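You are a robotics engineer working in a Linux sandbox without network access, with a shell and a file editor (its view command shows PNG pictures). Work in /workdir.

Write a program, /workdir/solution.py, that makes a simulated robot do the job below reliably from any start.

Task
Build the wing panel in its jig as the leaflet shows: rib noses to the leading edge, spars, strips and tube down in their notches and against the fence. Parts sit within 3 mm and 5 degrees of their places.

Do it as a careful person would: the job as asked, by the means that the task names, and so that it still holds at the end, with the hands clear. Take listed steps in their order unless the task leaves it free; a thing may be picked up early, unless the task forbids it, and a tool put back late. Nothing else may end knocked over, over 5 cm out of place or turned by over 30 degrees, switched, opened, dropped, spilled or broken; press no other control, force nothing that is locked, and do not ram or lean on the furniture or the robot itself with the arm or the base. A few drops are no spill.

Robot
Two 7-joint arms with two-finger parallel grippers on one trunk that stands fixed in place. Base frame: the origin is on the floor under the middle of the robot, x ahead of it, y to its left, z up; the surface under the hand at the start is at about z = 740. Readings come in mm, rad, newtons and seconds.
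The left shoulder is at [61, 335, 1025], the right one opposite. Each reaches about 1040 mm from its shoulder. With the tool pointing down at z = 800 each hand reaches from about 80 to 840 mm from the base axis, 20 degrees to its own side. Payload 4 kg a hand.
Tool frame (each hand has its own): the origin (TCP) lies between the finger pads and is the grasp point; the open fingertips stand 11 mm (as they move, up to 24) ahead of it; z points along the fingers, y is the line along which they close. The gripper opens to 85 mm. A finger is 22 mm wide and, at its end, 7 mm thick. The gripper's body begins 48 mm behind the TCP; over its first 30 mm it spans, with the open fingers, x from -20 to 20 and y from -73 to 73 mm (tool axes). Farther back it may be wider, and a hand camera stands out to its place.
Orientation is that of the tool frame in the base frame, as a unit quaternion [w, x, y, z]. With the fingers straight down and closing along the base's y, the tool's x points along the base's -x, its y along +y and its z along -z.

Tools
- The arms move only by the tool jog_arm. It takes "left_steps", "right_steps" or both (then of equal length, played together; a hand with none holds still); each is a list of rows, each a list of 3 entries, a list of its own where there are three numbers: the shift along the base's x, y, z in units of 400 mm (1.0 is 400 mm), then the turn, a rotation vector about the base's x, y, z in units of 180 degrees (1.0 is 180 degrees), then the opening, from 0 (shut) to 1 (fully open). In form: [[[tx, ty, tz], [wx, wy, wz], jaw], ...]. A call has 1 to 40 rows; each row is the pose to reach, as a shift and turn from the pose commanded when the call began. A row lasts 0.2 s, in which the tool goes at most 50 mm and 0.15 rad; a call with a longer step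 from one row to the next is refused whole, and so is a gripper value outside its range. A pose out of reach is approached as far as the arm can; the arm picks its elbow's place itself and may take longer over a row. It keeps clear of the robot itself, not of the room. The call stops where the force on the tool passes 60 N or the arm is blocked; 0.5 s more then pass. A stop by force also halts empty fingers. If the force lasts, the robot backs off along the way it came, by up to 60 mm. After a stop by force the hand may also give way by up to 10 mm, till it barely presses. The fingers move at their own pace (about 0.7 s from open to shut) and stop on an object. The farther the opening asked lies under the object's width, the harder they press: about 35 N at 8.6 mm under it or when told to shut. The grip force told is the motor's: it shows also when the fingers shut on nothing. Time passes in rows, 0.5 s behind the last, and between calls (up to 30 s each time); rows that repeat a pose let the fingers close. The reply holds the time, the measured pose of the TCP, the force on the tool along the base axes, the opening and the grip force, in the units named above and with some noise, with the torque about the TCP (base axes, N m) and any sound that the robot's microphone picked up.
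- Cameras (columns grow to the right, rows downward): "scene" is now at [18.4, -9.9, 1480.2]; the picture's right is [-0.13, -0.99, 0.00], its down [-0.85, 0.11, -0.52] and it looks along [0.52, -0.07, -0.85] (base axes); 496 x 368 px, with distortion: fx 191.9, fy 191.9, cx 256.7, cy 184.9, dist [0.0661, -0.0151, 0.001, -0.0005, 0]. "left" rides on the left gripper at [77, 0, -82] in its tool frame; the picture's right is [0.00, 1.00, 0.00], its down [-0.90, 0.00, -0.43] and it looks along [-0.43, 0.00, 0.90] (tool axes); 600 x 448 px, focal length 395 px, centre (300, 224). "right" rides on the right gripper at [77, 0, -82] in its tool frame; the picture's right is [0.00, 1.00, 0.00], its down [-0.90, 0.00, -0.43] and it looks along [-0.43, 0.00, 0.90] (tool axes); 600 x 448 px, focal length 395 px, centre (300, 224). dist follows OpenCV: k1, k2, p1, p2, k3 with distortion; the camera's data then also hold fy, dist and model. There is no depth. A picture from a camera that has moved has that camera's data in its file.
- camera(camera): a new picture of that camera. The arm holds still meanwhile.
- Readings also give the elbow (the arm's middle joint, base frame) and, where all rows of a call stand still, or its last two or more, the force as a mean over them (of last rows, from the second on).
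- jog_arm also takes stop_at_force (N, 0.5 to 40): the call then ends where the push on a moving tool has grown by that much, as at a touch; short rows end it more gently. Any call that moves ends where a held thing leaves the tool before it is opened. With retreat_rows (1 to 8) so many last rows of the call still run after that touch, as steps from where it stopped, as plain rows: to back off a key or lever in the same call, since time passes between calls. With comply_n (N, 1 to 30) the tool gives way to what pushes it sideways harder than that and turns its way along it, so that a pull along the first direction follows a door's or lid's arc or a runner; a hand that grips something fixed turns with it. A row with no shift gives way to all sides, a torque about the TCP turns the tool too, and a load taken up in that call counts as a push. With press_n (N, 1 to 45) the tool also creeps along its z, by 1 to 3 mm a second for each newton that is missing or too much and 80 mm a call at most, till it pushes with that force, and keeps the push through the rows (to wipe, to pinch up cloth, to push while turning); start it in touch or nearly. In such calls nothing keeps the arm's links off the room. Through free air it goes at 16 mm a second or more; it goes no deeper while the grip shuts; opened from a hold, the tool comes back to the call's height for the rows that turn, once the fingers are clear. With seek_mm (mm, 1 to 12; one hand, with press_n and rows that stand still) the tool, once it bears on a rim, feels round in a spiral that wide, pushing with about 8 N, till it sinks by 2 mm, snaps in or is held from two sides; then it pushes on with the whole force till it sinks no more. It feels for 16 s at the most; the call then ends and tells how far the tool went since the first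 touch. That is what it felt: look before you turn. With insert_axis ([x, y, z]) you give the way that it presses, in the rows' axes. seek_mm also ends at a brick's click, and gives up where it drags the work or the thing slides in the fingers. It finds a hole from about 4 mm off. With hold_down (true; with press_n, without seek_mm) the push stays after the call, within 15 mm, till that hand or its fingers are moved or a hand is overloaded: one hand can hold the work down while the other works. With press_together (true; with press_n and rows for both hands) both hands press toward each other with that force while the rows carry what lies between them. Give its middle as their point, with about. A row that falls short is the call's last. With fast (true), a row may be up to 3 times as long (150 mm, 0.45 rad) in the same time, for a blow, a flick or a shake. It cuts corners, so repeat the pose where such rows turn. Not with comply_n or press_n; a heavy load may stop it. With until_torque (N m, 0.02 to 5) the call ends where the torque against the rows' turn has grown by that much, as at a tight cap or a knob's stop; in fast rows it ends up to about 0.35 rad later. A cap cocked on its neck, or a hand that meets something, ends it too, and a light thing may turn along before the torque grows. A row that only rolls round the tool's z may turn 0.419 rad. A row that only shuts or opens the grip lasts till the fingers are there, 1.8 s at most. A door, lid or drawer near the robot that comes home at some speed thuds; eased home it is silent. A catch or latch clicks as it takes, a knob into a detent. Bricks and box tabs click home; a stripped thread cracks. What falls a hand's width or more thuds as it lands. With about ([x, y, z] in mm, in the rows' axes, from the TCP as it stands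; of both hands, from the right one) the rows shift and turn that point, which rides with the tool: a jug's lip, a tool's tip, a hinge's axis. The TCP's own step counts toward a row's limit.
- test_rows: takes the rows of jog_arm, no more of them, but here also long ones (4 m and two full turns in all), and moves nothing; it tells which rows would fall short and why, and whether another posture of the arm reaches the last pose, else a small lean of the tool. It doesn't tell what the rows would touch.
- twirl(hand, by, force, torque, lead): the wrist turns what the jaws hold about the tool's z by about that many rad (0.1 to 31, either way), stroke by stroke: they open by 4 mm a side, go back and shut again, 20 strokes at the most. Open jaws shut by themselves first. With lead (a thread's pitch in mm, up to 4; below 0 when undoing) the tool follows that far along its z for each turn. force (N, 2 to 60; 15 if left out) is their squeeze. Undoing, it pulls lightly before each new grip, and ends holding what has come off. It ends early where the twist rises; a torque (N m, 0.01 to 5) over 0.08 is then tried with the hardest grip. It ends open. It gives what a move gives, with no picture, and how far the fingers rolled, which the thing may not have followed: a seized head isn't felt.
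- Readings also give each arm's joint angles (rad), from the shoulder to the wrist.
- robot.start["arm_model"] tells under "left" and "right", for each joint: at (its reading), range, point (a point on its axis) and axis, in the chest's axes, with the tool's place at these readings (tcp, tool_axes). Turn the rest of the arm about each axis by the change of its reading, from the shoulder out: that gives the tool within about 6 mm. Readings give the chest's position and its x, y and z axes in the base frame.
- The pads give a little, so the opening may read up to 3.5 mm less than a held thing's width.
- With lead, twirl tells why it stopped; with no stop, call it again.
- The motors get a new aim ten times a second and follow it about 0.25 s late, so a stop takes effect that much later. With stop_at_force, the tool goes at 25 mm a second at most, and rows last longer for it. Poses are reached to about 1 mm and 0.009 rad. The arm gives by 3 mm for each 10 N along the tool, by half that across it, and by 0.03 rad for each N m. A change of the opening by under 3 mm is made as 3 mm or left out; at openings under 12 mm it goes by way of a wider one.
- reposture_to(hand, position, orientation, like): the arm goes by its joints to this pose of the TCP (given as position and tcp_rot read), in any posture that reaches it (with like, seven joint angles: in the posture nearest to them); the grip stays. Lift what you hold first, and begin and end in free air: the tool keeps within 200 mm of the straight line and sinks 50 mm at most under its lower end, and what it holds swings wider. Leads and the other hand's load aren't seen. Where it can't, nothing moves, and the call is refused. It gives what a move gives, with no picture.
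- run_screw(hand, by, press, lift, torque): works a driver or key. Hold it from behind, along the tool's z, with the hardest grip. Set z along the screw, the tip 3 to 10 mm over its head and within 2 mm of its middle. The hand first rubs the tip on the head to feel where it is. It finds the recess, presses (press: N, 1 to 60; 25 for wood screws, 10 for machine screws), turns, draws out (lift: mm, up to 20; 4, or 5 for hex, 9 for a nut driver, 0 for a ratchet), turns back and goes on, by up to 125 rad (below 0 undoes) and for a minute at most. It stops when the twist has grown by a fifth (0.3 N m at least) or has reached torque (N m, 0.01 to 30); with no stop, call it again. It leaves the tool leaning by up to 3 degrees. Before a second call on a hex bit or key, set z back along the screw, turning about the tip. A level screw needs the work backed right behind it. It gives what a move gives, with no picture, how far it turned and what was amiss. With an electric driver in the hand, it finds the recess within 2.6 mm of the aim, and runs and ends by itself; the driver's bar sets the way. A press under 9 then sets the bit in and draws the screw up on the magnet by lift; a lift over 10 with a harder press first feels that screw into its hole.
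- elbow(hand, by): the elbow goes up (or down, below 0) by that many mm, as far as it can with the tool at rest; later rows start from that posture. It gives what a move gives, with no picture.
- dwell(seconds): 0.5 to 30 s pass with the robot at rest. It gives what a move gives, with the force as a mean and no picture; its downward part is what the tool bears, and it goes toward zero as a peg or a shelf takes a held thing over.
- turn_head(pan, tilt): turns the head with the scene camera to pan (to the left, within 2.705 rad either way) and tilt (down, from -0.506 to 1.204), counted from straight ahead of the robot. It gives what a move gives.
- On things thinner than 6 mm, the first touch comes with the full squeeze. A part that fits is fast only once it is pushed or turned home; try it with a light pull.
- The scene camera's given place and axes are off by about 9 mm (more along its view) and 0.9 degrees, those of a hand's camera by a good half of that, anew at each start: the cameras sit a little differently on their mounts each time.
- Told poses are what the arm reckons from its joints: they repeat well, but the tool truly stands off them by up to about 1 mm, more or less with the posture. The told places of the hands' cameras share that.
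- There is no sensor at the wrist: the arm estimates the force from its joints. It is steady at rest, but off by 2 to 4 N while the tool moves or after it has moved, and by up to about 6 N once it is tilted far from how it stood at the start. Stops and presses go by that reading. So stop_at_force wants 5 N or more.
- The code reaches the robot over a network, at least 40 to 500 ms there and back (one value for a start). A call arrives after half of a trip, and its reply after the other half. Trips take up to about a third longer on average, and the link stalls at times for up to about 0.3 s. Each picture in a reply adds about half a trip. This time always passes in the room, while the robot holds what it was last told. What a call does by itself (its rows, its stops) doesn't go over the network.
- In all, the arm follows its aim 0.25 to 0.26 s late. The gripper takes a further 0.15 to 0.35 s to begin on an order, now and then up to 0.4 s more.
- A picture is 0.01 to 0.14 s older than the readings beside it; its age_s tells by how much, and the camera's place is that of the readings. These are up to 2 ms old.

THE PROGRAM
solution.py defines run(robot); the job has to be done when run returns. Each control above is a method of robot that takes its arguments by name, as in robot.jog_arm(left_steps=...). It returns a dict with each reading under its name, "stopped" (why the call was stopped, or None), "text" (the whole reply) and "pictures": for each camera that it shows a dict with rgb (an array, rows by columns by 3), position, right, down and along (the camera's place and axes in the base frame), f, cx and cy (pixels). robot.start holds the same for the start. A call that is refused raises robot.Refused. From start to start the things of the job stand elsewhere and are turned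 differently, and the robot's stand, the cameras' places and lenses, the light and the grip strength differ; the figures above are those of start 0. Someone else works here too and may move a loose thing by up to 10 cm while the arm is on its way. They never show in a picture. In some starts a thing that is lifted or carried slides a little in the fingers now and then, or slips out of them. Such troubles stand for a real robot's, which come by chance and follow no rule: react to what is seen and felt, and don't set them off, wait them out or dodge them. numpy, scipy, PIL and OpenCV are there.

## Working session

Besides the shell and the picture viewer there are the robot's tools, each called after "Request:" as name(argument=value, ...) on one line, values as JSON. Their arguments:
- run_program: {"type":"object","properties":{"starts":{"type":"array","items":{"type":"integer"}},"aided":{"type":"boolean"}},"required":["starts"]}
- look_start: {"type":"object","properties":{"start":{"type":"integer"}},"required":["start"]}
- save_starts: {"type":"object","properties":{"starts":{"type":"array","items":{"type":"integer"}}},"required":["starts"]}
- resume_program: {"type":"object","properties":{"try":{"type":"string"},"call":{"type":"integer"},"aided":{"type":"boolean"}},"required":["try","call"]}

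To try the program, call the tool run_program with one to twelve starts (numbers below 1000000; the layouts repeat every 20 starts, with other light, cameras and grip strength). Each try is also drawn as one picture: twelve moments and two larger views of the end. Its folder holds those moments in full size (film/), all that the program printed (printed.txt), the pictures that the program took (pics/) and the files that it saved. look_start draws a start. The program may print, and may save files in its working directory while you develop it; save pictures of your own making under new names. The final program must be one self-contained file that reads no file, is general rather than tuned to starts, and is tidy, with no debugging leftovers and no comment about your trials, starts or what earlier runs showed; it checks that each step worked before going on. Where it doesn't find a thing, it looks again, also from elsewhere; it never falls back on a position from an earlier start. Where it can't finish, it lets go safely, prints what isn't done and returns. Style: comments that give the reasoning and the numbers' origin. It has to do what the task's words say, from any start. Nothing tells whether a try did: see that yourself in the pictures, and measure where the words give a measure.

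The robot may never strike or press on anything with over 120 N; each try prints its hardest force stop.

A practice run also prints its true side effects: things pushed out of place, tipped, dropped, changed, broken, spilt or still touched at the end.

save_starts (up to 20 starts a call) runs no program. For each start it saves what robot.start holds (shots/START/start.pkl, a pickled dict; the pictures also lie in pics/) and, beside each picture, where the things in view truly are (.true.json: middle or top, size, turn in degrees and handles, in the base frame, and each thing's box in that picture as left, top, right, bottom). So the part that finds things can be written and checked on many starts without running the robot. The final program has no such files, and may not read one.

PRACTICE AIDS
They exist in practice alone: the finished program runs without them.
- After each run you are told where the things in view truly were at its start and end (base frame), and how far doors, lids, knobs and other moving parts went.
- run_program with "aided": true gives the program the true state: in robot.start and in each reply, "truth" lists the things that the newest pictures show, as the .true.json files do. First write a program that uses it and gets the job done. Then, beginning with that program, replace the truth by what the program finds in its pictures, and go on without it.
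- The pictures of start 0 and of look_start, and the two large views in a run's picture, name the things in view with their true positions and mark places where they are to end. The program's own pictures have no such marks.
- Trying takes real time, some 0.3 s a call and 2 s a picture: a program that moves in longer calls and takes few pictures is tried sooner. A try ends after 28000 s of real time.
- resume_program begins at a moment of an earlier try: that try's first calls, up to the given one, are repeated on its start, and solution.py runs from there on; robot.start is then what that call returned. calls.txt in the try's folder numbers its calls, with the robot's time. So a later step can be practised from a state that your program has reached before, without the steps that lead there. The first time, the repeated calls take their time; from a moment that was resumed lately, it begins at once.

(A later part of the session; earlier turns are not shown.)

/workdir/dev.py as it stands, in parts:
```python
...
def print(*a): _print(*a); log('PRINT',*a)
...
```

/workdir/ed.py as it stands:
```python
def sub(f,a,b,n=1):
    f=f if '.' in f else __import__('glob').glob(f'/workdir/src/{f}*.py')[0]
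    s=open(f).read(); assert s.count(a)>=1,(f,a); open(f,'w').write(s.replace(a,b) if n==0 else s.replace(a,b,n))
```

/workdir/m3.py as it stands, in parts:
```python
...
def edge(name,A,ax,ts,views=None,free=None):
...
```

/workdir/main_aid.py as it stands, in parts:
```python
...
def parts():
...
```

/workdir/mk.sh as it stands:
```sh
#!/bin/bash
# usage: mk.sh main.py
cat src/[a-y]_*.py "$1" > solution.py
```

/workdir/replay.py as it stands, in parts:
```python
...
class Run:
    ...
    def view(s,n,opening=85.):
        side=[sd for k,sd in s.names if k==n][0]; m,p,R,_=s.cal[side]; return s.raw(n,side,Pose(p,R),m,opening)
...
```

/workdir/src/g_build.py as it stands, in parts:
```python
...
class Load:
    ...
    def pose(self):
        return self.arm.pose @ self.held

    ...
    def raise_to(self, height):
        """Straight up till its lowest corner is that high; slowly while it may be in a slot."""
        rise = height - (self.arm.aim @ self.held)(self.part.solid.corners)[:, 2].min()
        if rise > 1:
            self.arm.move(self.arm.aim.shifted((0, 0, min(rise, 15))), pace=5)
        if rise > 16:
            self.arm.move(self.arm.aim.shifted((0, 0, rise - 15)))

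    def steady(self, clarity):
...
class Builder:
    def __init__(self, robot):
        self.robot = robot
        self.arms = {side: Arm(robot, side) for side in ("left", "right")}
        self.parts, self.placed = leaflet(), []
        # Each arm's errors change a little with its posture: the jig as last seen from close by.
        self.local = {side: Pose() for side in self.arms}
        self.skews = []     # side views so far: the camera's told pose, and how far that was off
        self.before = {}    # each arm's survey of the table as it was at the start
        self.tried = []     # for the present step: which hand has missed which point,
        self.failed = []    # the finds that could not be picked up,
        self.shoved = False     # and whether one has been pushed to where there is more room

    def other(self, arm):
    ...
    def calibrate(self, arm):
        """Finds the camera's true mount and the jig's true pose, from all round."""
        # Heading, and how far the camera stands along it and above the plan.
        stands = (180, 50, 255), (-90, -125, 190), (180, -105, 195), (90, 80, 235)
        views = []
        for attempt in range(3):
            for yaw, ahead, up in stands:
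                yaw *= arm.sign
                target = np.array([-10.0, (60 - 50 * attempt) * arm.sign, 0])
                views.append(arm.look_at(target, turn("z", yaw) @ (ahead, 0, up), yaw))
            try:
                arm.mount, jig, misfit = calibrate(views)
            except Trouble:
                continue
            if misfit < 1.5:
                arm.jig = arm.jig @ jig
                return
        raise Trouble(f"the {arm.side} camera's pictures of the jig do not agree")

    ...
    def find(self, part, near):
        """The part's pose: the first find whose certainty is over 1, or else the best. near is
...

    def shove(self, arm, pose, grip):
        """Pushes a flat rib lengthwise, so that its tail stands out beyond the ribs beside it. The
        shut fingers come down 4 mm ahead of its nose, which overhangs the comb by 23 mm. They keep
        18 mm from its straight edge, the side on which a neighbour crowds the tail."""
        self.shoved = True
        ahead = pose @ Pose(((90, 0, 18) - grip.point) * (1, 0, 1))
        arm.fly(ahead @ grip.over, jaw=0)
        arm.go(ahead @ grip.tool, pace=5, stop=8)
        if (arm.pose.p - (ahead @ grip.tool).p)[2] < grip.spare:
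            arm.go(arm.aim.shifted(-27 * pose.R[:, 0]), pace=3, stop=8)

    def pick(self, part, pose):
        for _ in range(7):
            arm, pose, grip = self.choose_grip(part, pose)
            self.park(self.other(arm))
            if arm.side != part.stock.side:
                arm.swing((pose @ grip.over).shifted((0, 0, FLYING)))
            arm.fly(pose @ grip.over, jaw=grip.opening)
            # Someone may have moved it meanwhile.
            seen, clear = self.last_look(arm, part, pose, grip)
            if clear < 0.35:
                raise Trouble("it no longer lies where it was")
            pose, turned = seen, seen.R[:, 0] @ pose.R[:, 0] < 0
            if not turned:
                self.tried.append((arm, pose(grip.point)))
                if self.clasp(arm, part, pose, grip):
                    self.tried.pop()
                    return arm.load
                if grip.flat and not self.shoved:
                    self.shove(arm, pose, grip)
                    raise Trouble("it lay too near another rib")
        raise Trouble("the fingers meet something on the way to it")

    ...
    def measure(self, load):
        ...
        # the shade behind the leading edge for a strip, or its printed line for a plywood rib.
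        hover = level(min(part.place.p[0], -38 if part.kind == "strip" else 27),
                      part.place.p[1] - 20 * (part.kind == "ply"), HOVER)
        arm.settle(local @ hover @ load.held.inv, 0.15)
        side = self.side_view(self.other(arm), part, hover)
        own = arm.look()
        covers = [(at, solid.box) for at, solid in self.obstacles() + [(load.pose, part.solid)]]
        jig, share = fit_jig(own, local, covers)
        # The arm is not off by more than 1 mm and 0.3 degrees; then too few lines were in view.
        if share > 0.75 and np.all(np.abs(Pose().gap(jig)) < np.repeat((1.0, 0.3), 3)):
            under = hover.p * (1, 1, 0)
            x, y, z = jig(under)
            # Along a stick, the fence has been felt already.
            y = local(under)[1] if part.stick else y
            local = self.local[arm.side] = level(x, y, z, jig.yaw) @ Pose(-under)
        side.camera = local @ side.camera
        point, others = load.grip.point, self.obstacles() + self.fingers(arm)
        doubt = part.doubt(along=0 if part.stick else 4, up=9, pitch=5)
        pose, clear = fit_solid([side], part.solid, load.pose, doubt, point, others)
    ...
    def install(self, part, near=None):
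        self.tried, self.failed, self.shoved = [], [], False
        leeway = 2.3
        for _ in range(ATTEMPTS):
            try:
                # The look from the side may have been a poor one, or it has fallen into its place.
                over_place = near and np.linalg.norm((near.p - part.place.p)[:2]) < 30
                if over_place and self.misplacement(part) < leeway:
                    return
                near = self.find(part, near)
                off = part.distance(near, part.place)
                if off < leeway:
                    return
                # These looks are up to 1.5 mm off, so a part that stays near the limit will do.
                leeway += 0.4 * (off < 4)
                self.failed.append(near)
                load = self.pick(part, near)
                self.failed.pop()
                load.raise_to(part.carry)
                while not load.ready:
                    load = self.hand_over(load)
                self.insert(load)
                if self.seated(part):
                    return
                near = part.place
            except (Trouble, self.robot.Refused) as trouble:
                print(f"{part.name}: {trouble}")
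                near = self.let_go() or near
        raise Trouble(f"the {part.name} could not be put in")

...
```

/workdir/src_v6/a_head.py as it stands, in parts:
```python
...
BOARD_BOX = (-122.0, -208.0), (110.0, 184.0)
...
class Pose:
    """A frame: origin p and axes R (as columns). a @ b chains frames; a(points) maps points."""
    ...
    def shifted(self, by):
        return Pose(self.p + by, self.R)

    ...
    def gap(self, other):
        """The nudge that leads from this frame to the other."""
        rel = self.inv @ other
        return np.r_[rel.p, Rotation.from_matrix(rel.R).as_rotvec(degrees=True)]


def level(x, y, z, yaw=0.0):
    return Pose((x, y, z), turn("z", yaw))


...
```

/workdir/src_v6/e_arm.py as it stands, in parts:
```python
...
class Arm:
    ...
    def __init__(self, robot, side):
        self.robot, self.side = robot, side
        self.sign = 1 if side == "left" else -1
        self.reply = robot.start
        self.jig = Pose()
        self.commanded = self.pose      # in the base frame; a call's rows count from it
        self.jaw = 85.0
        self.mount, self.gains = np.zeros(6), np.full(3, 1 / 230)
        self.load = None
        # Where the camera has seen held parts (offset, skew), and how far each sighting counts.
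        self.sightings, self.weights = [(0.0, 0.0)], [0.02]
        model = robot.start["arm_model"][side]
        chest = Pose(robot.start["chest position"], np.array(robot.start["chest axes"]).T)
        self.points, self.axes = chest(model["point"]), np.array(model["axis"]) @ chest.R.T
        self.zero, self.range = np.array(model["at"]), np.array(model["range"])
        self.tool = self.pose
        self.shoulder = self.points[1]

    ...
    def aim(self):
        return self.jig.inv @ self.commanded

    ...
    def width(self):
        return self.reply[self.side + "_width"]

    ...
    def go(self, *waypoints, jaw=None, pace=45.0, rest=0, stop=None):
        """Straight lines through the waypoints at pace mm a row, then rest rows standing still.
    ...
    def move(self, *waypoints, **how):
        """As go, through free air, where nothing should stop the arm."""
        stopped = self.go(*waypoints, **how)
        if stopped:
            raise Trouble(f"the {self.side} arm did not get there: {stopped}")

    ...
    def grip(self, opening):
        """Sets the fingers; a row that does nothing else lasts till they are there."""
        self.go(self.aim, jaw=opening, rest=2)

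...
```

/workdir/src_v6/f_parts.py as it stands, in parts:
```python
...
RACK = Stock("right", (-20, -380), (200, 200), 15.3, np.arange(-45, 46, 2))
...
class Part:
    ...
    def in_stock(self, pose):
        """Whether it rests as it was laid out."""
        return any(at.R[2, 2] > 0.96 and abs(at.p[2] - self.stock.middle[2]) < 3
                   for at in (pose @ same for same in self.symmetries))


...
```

View /workdir/s.png

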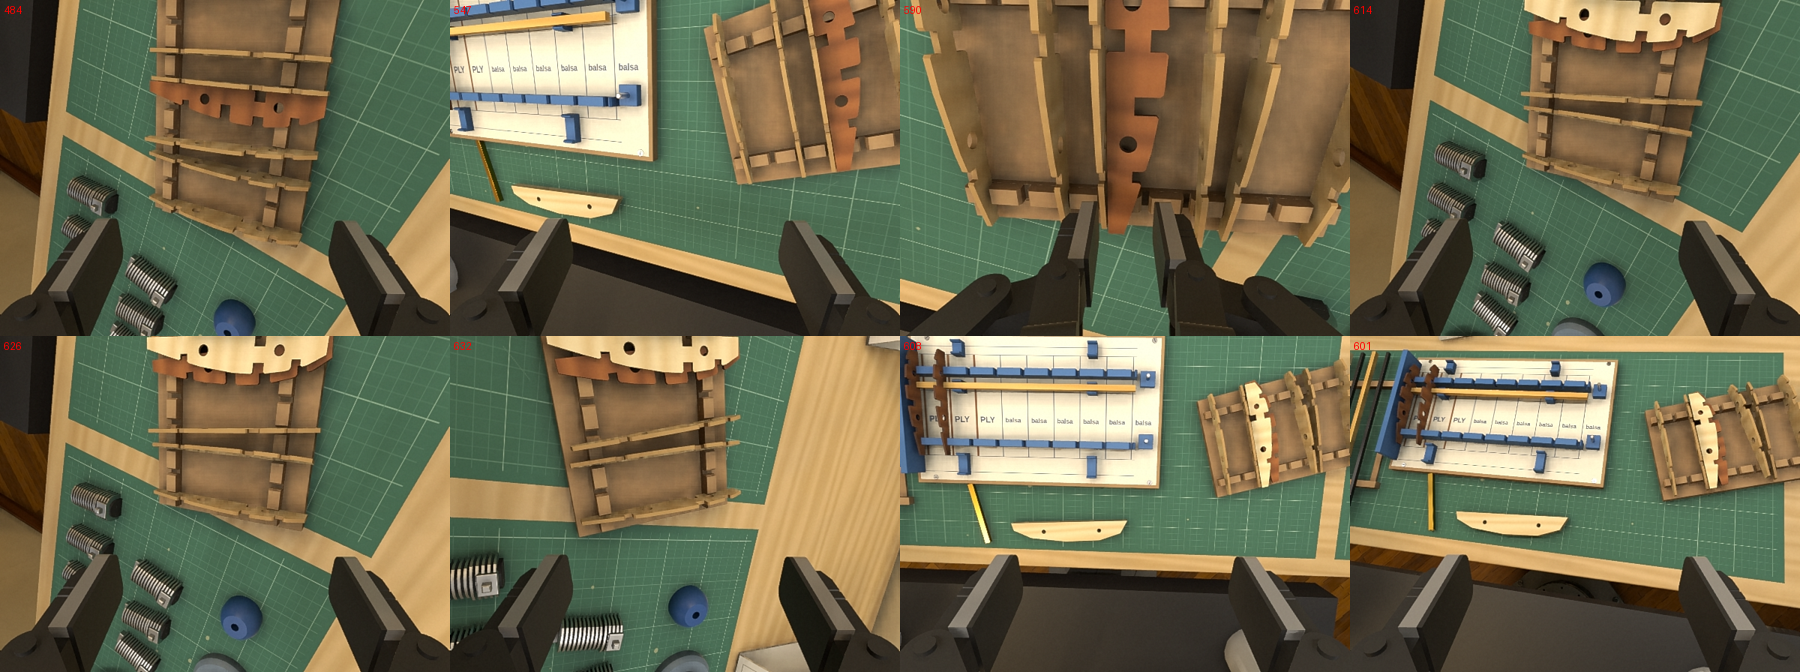

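```bash
cd /workdir && python - <<'E'
from ed import sub
# calibration
sub('g_','''            if misfit < 1.5:
                arm.jig = arm.jig @ jig
                return
''','''            # A large misfit calls for more pictures. If it stays, it is the arm's own error; lines
            # that were mistaken for their neighbours would give 5 and more.
            if misfit < 1.5 + attempt:
                arm.jig, arm.slack = arm.jig @ jig, max(1.0, misfit)
                return
''')
sub('e_','''        self.load = None
''','''        self.slack = 1.0                # how many times the usual errors this arm has
        self.load = None
''')
sub('g_','''        # The arm is not off by more than 1 mm and 0.3 degrees; then too few lines were in view.
        if share > 0.75 and np.all(np.abs(Pose().gap(jig)) < np.repeat((1.0, 0.3), 3)):
''','''        # An arm is usually off by under 1 mm and 0.3 degrees; more means too few lines in view.
        if share > 0.75 and np.all(np.abs(Pose().gap(jig)) < arm.slack * np.repeat((1.0, 0.3), 3)):
''')
# lift away from the edge
sub('g_','''        """Straight up till its lowest corner is that high; slowly while it may be in a slot."""
        rise = height - (self.arm.aim @ self.held)(self.part.solid.corners)[:, 2].min()
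        if rise > 1:
            self.arm.move(self.arm.aim.shifted((0, 0, min(rise, 15))), pace=5)
        if rise > 16:
            self.arm.move(self.arm.aim.shifted((0, 0, rise - 15)))
''','''        """Up till its lowest corner is that high; slowly while it may be in a slot. From before
        the board it slants toward it, so that nothing is held high over the table's edge."""
        corners = (self.arm.aim @ self.held)(self.part.solid.corners)
        rise = height - corners[:, 2].min()
        inward = np.clip(BOARD_BOX[0][0] - corners[:, 0].max(), 0, 100)
        if rise > 1:
            self.arm.move(self.arm.aim.shifted((0, 0, min(rise, 15))), pace=5)
        if rise > 16:
            self.arm.move(self.arm.aim.shifted((inward, 0, rise - 15)))
''')
# shove
sub('g_','''        self.tried = []     # for the present step: which hand has missed which point,
        self.failed = []    # the finds that could not be picked up,
        self.shoved = False     # and whether one has been pushed to where there is more room
''','''        self.rack = Pose(RACK.middle)       # the last rib that was found standing in the rack
        self.tried = []     # for the present step: which hand has missed which point,
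        self.failed = []    # the finds that could not be picked up,
        self.shoves = 0     # and how often one has been pushed to where there is more room
''')
sub('g_','''    def shove(self, arm, pose, grip):
        """Pushes a flat rib lengthwise, so that its tail stands out beyond the ribs beside it. The
        shut fingers come down 4 mm ahead of its nose, which overhangs the comb by 23 mm. They keep
        18 mm from its straight edge, the side on which a neighbour crowds the tail."""
        self.shoved = True
''','''    def crowding(self, pose):
        """How far a flat rib has to slide, tail first, to stand out beyond the ribs in the jig or
        the rack by a finger's width. Its nose then just stays on the comb."""
        in_row = pose if pose.p[1] > BOARD_BOX[0][1] else self.rack.inv @ pose
        return min(23 + in_row.p[0] * in_row.R[0, 0], 65)

    def shove(self, arm, pose, grip):
        """Pushes a flat rib lengthwise out of the crowd. The shut fingers come down 4 mm ahead of
        its nose and 18 mm from its straight edge, the side on which a neighbour is nearest."""
        self.shoves += 1
''')
sub('g_','''            arm.go(arm.aim.shifted(-27 * pose.R[:, 0]), pace=3, stop=8)
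''','''            arm.go(arm.aim.shifted(-(4 + self.crowding(pose)) * pose.R[:, 0]), pace=3, stop=8)
''')
sub('g_','''                if grip.flat and not self.shoved:
''','''                if grip.flat and self.shoves < 3 and self.crowding(pose) > 4:
''')
sub('g_','''        self.tried, self.failed, self.shoved = [], [], False
''','''        self.tried, self.failed, self.shoves = [], [], 0
''')
sub('g_','''                near = self.find(part, near)
                off =''','''                untouched, near = near is None, self.find(part, near)
                if untouched and part.rib and part.in_stock(near):
                    self.rack = near
                off =''')
E
awk 'length>100' src/*.py; sed -n 70,140p dev.py | cut -c1-220; ./mk.sh /dev/null; python - <<'E'
from replay import *
r=Run('034_start224'); 
print(r.cal['right'][1])
E
```

```text
    for c,P in _ins(b,*a):
        log('   inspect',round(c,2),_show(P),_near(a[0],a[1].kind,P)); yield c,P
Builder.inspect=inspect
def _wrap(name):
    f=getattr(Builder,name)
    def g(b,*a,**kw):
        old=_S['step']; _S['step']=name; k=len(_D['fits']); nv=len(_D['views'])
        if name=='install': _S['part']=a[0].name; log(f"{_S['t']:.0f}s call {b.robot.n}",a[0].name)
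        if name=='check_ribs': _S['part']='check'; log(f"{_S['t']:.0f}s call {b.robot.n}",'check')
        if name=='feel_fence': h=a[0].held
        try: r=f(b,*a,**kw)
        except Trouble as e: log('   TROUBLE',b.robot.n,name,e); raise
        finally: _S['step']=old
        if name=='examine': log('   examine',len(_D['views'])-1,round(r[1],2),[round(float(f['share'].sum()),2) for f in _D['fits'][k:]],a[2].gap(r[0]),_near(a[0],a[1].kind,r[0]))
        if name=='choose_grip': log('   grip',r[0].side,'side',r[2].side,hand_angles((r[1]@r[2].tool).R).round(),r[2].point.round())
        if name=='find' and (a[1] is not None or len(_D['views'])-nv>2): log('   FIND',b.robot.n,_show(r),_near(_S['arm'],a[0].kind,r))
        if name=='plan_hand_over': log('   PLAN',b.robot.n,r[0].point.round(),hand_angles((r[1]@a[0].held.inv).R).round(),hand_angles((r[1]@r[0].tool).R).round(),r[2])
        if name=='clasp': log('' if r else 'BLOCKED','   clasp',b.robot.n,a[0].width,(a[2]@a[3].tool).gap(a[0].pose)[:3].round(1),a[0].reply[a[0].side+'_contact_force'])
        if name=='seated' and not r: log('   UNSEATED',a[0].name)
        if name=='misplacement': log('   MISPLACED',round(r,1))
        if name=='feel_fence': log('   fence',h.gap(a[0].held)[1].round(2))
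        if name=='lower':
            arm,part=a[0].arm,a[0].part; P=b.local[arm.side].inv@a[0].pose
            log('   lower',b.robot.n,round(r,2),part.place.gap(P),arm.reply[arm.side+'_contact_force'],arm.width,_near(arm,part.kind,a[0].pose))
        return r
    setattr(Builder,name,g)
for _n in [n for n in vars(Builder) if n[0]!='_' and n not in('other','park','obstacles','fingers','side_view','build','look_across','look_round','free','fits_place','meeting','hunt','locate','inspect')]: _wrap(_n)
_run=run
def run(robot):
    try: _run(_Robot(robot))
    except Exception: log('CRASH',[l.strip()[-40:] for l in traceback.format_exc().split('\n') if 'File' in l and ', in g' not in l][-4:],traceback.format_exc().split('\n')[-2]); _print(traceback.format_exc()[-80:])
    finally:
        log('end',_S['t']); pickle.dump(_D,open('data.pkl','wb'))
left [ 0.08 -5.52  4.4  -0.24 -0.19 -0.08] [457.21  46.4  752.15] 0.5021013369268825
right [-1.29  1.42 -3.66 -0.17  0.29 -0.65] [455.82  44.86 752.66] 0.37082946425670327
[455.82  44.86 752.66]
```

```bash
cd /workdir && cat > x224.py <<'E'
def _go(b):
    b.rack=level(-12,-444,RACK.middle[2],14)
    for part in b.parts[3:5]:
        b.install(part); b.placed.append(part)
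E
python mkres.py 034_start224 3 None x224.py
```

```text
(no output)
```

Request:
resume_program(try="034_start224", call=285)

```text
start 224: the program ran to its end; ended at 1111 s after 216 calls; force stops 0; side effects: none; picture: runs/035_start224/film.png
truly, at the start (base frame, mm): plywood rib middle [444.0, -399.0, 769.0], turned -76.0 degrees; plywood rib middle [411.0, -265.0, 769.0], turned -76.0 degrees; plywood rib middle [428.0, -332.0, 769.0], turned -76.0 degrees; balsa rib middle [406.0, -243.0, 769.0], turned -76.0 degrees; balsa rib middle [417.0, -287.0, 769.0], turned -76.0 degrees; balsa rib middle [422.0, -310.0, 769.0], turned -76.0 degrees; balsa rib middle [433.0, -354.0, 769.0], turned -76.0 degrees; balsa rib middle [438.0, -377.0, 769.0], turned -76.0 degrees; balsa rib middle [449.0, -421.0, 769.0], turned -76.0 degrees; trailing edge middle [402.0, 418.0, 756.0], turned 1.0 degrees; leading edge middle [403.0, 376.0, 759.0], turned 1.0 degrees; carbon strip middle [404.0, 344.0, 755.0], turned 1.0 degrees; spruce spar middle [404.0, 315.0, 756.0], turned 1.0 degrees; carbon strip middle [405.0, 286.0, 755.0], turned 1.0 degrees; spruce spar middle [405.0, 257.0, 756.0], turned 1.0 degrees; brass joiner tube middle [288.0, 131.0, 744.0], turned 15.0 degrees
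truly, at the end (base frame, mm): plywood rib middle [455.0, 125.0, 775.0], turned -90.0 degrees; plywood rib middle [455.0, 205.0, 775.0], turned -90.0 degrees; plywood rib middle [455.0, 165.0, 775.0], turned -90.0 degrees; balsa rib middle [456.0, 85.0, 775.0], turned -90.0 degrees; balsa rib middle [416.0, -287.0, 769.0], turned -76.0 degrees; balsa rib middle [421.0, -307.0, 769.0], turned -76.0 degrees; balsa rib middle [436.0, -356.0, 773.0], turned -72.0 degrees; balsa rib middle [438.0, -376.0, 769.0], turned -76.0 degrees; balsa rib middle [449.0, -421.0, 769.0], turned -76.0 degrees; trailing edge middle [402.0, 418.0, 756.0], turned 1.0 degrees; leading edge middle [403.0, 376.0, 759.0], turned 1.0 degrees; carbon strip middle [404.0, 344.0, 755.0], turned 1.0 degrees; spruce spar middle [404.0, 315.0, 756.0], turned 1.0 degrees; carbon strip middle [405.0, 286.0, 755.0], turned 1.0 degrees; spruce spar middle [483.0, 46.0, 766.0], turned -90.0 degrees; brass joiner tube middle [288.0, 131.0, 744.0], turned 15.0 degrees
rib 3: it lay too near another rib
rib 3: the fingers shut to 0.0 mm, not 3.0
```

```bash
cd /workdir && grep -v "examine\|spot\| jig \| fit measure" runs/035_start224/log.txt | cut -c1-150 | head -70
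```

```text
model 3.1614299999999997
fk [ 0.11  0.46  0.03 -0.03  0.03 -0.01]
model 4.70837
fk [ 0.51  0.29  0.33 -0.05 -0.01  0.16]
0s call 0 rib 3
   strays 5 13 [(0.44, [-12, -349, 16, 13, 3, 94], ''), (0.27, [6, -345, 20, -176, -23, -61], '')]
   refine 8 0.5 [-12, -350, 13, 14, 0, 88] 
   inspect 1.2 [-12, -349, 13, 14, 0, 90] 
   FIND 36 [-12, -349, 13, 14, 0, 90] 
   grip right side 90 [-166.   -0.   -0.] [-68.   4.   7.]
   fit last_look [12] [-0.2   0.   -0.05  0.    0.38 -0.  ] [0.61 0.72] 
    STOP 41 clasp the force on the tool changed by as much
BLOCKED    clasp 42 19.6 [ -0.3  -0.3 -32.1] [0.7, -0.2, -0.5]
   TROUBLE 46 pick it lay too near another rib
PRINT rib 3: it lay too near another rib
   strays 13 9 [(0.44, [-58, -360, 19, 13, 0, 101], ''), (0.33, [-57, -360, 20, 14, -4, 25], '')]
   refine 16 0.51 [-57, -360, 14, 14, 1, 90] 
   inspect 1.11 [-57, -360, 14, 14, 0, 92] 
   FIND 70 [-57, -360, 14, 14, 0, 92] 
   grip right side 90 [-166.    0.   -2.] [-68.   4.   7.]
   fit last_look [20] [-0.42  0.   -0.1   0.    0.17  0.  ] [0.64 0.57] 
    clasp 76 13.6 [-0.3  0.5 -0.4] [0.6, -2.2, 1.1]
   fit hand_over [21] [ 0.17  0.    1.34 -0.    4.32  0.  ] [0.38 0.5 ] 
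   PLAN 79 [ 0.  0. 28.] [-55. -34.  23.] [ -2.   0. -50.] {'right': 55.0, 'left': 55.0}
   fit last_look [22] [ 2.5   0.44 -0.   -0.    0.   -0.05] [0.45 0.49] 
    clasp 91 3.2 [-0.1  0.1  0. ] [2.4, 2.3, 2.0]
   PLAN 95 [-35.  -0.  26.] [-90.  40.  -0.] [-90. -36.  -0.] {'left': 55.0, 'right': 55.0}
   REFUSED 95 hand_over reposture_to it found no way there; nothing moved
   fit last_look [23] [-1.09 -0.42  0.    0.   -0.    0.07] [0.67 0.26] 
   TROUBLE 106 clasp the fingers shut to 0.0 mm, not 3.0
   TROUBLE 109 hand_over the fingers shut to 0.0 mm, not 3.0
PRINT rib 3: the fingers shut to 0.0 mm, not 3.0
    STOP 112 put_back the force on the tool changed by as much
   strays 24 8 [(0.58, [-175, 125, -6, 94, 5, -87], ''), (0.31, [-173, 131, 13, -82, -20, 81], '')]
   refine 27 0.57 [-176, 124, -4, 94, 3, -99] 
   inspect 1.15 [-176, 125, -6, 94, 4, -90] 
   FIND 140 [-176, 125, -6, 94, 4, -90] 
   grip left side -90 [94. -4. -0.] [-68.  -4.   7.]
   fit last_look [31] [ 0.19  0.   -1.08 -0.   -0.12 -0.  ] [0.78 0.66] 
    clasp 148 14.0 [ 0.  -0.1  0.1] [0.5, 0.0, 0.4]
   fit hand_over [32] [ 0.58  0.   -0.2   0.    2.03 -0.  ] [0.54 0.55] 
   PLAN 151 [13.  0. 23.] [-169.    1.   44.] [10.  0. 46.] {'left': 55.0, 'right': 55.0}
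   fit last_look [33] [-1.72 -2.16  0.   -0.   -0.   -0.26] [0.55 0.61] 
    clasp 163 3.2 [ 0.2 -0.3 -0.1] [0.5, 1.6, 0.3]
    STOP 178 lower the force on the tool changed by as much
   lower 178 1.22 [ 0.23  0.29  1.22  0.   -0.17 -0.06] [0.4, -1.1, 1.9] 2.8 
   fit seated [36] [-0.71  0.   -0.35  0.   -0.12  0.  ] [0.55 0.65] 
   fit seated [36] [-0.71  0.   -0.35  0.   -0.12  0.  ] [0.55 0.65] 
1045s call 185 rib 4
   grip right side 0 [-166.   -0.    0.] [13.  0. 23.]
   fit last_look [39] [-0.38  0.1   0.    0.    0.   -0.07] [0.85 0.73] 
    clasp 197 2.8 [ 0.2 -0.4 -0.1] [0.3, -1.4, 1.1]
   lower 207 0.59 [-0.11  0.4   0.59 -0.11 -0.01  0.01] [0.5, -1.6, 3.9] 2.8 
   fit seated [42] [-0.42  0.   -0.36  0.   -0.14  0.  ] [0.73 0.66] 
   fit seated [42] [-0.42  0.   -0.37  0.   -0.14  0.  ] [0.74 0.66] 
end 1110.9
```

```bash
cd /workdir && ./mk.sh dev.py && python -c "import ast;ast.parse(open('solution.py').read())"
```

```text
(no output)
```

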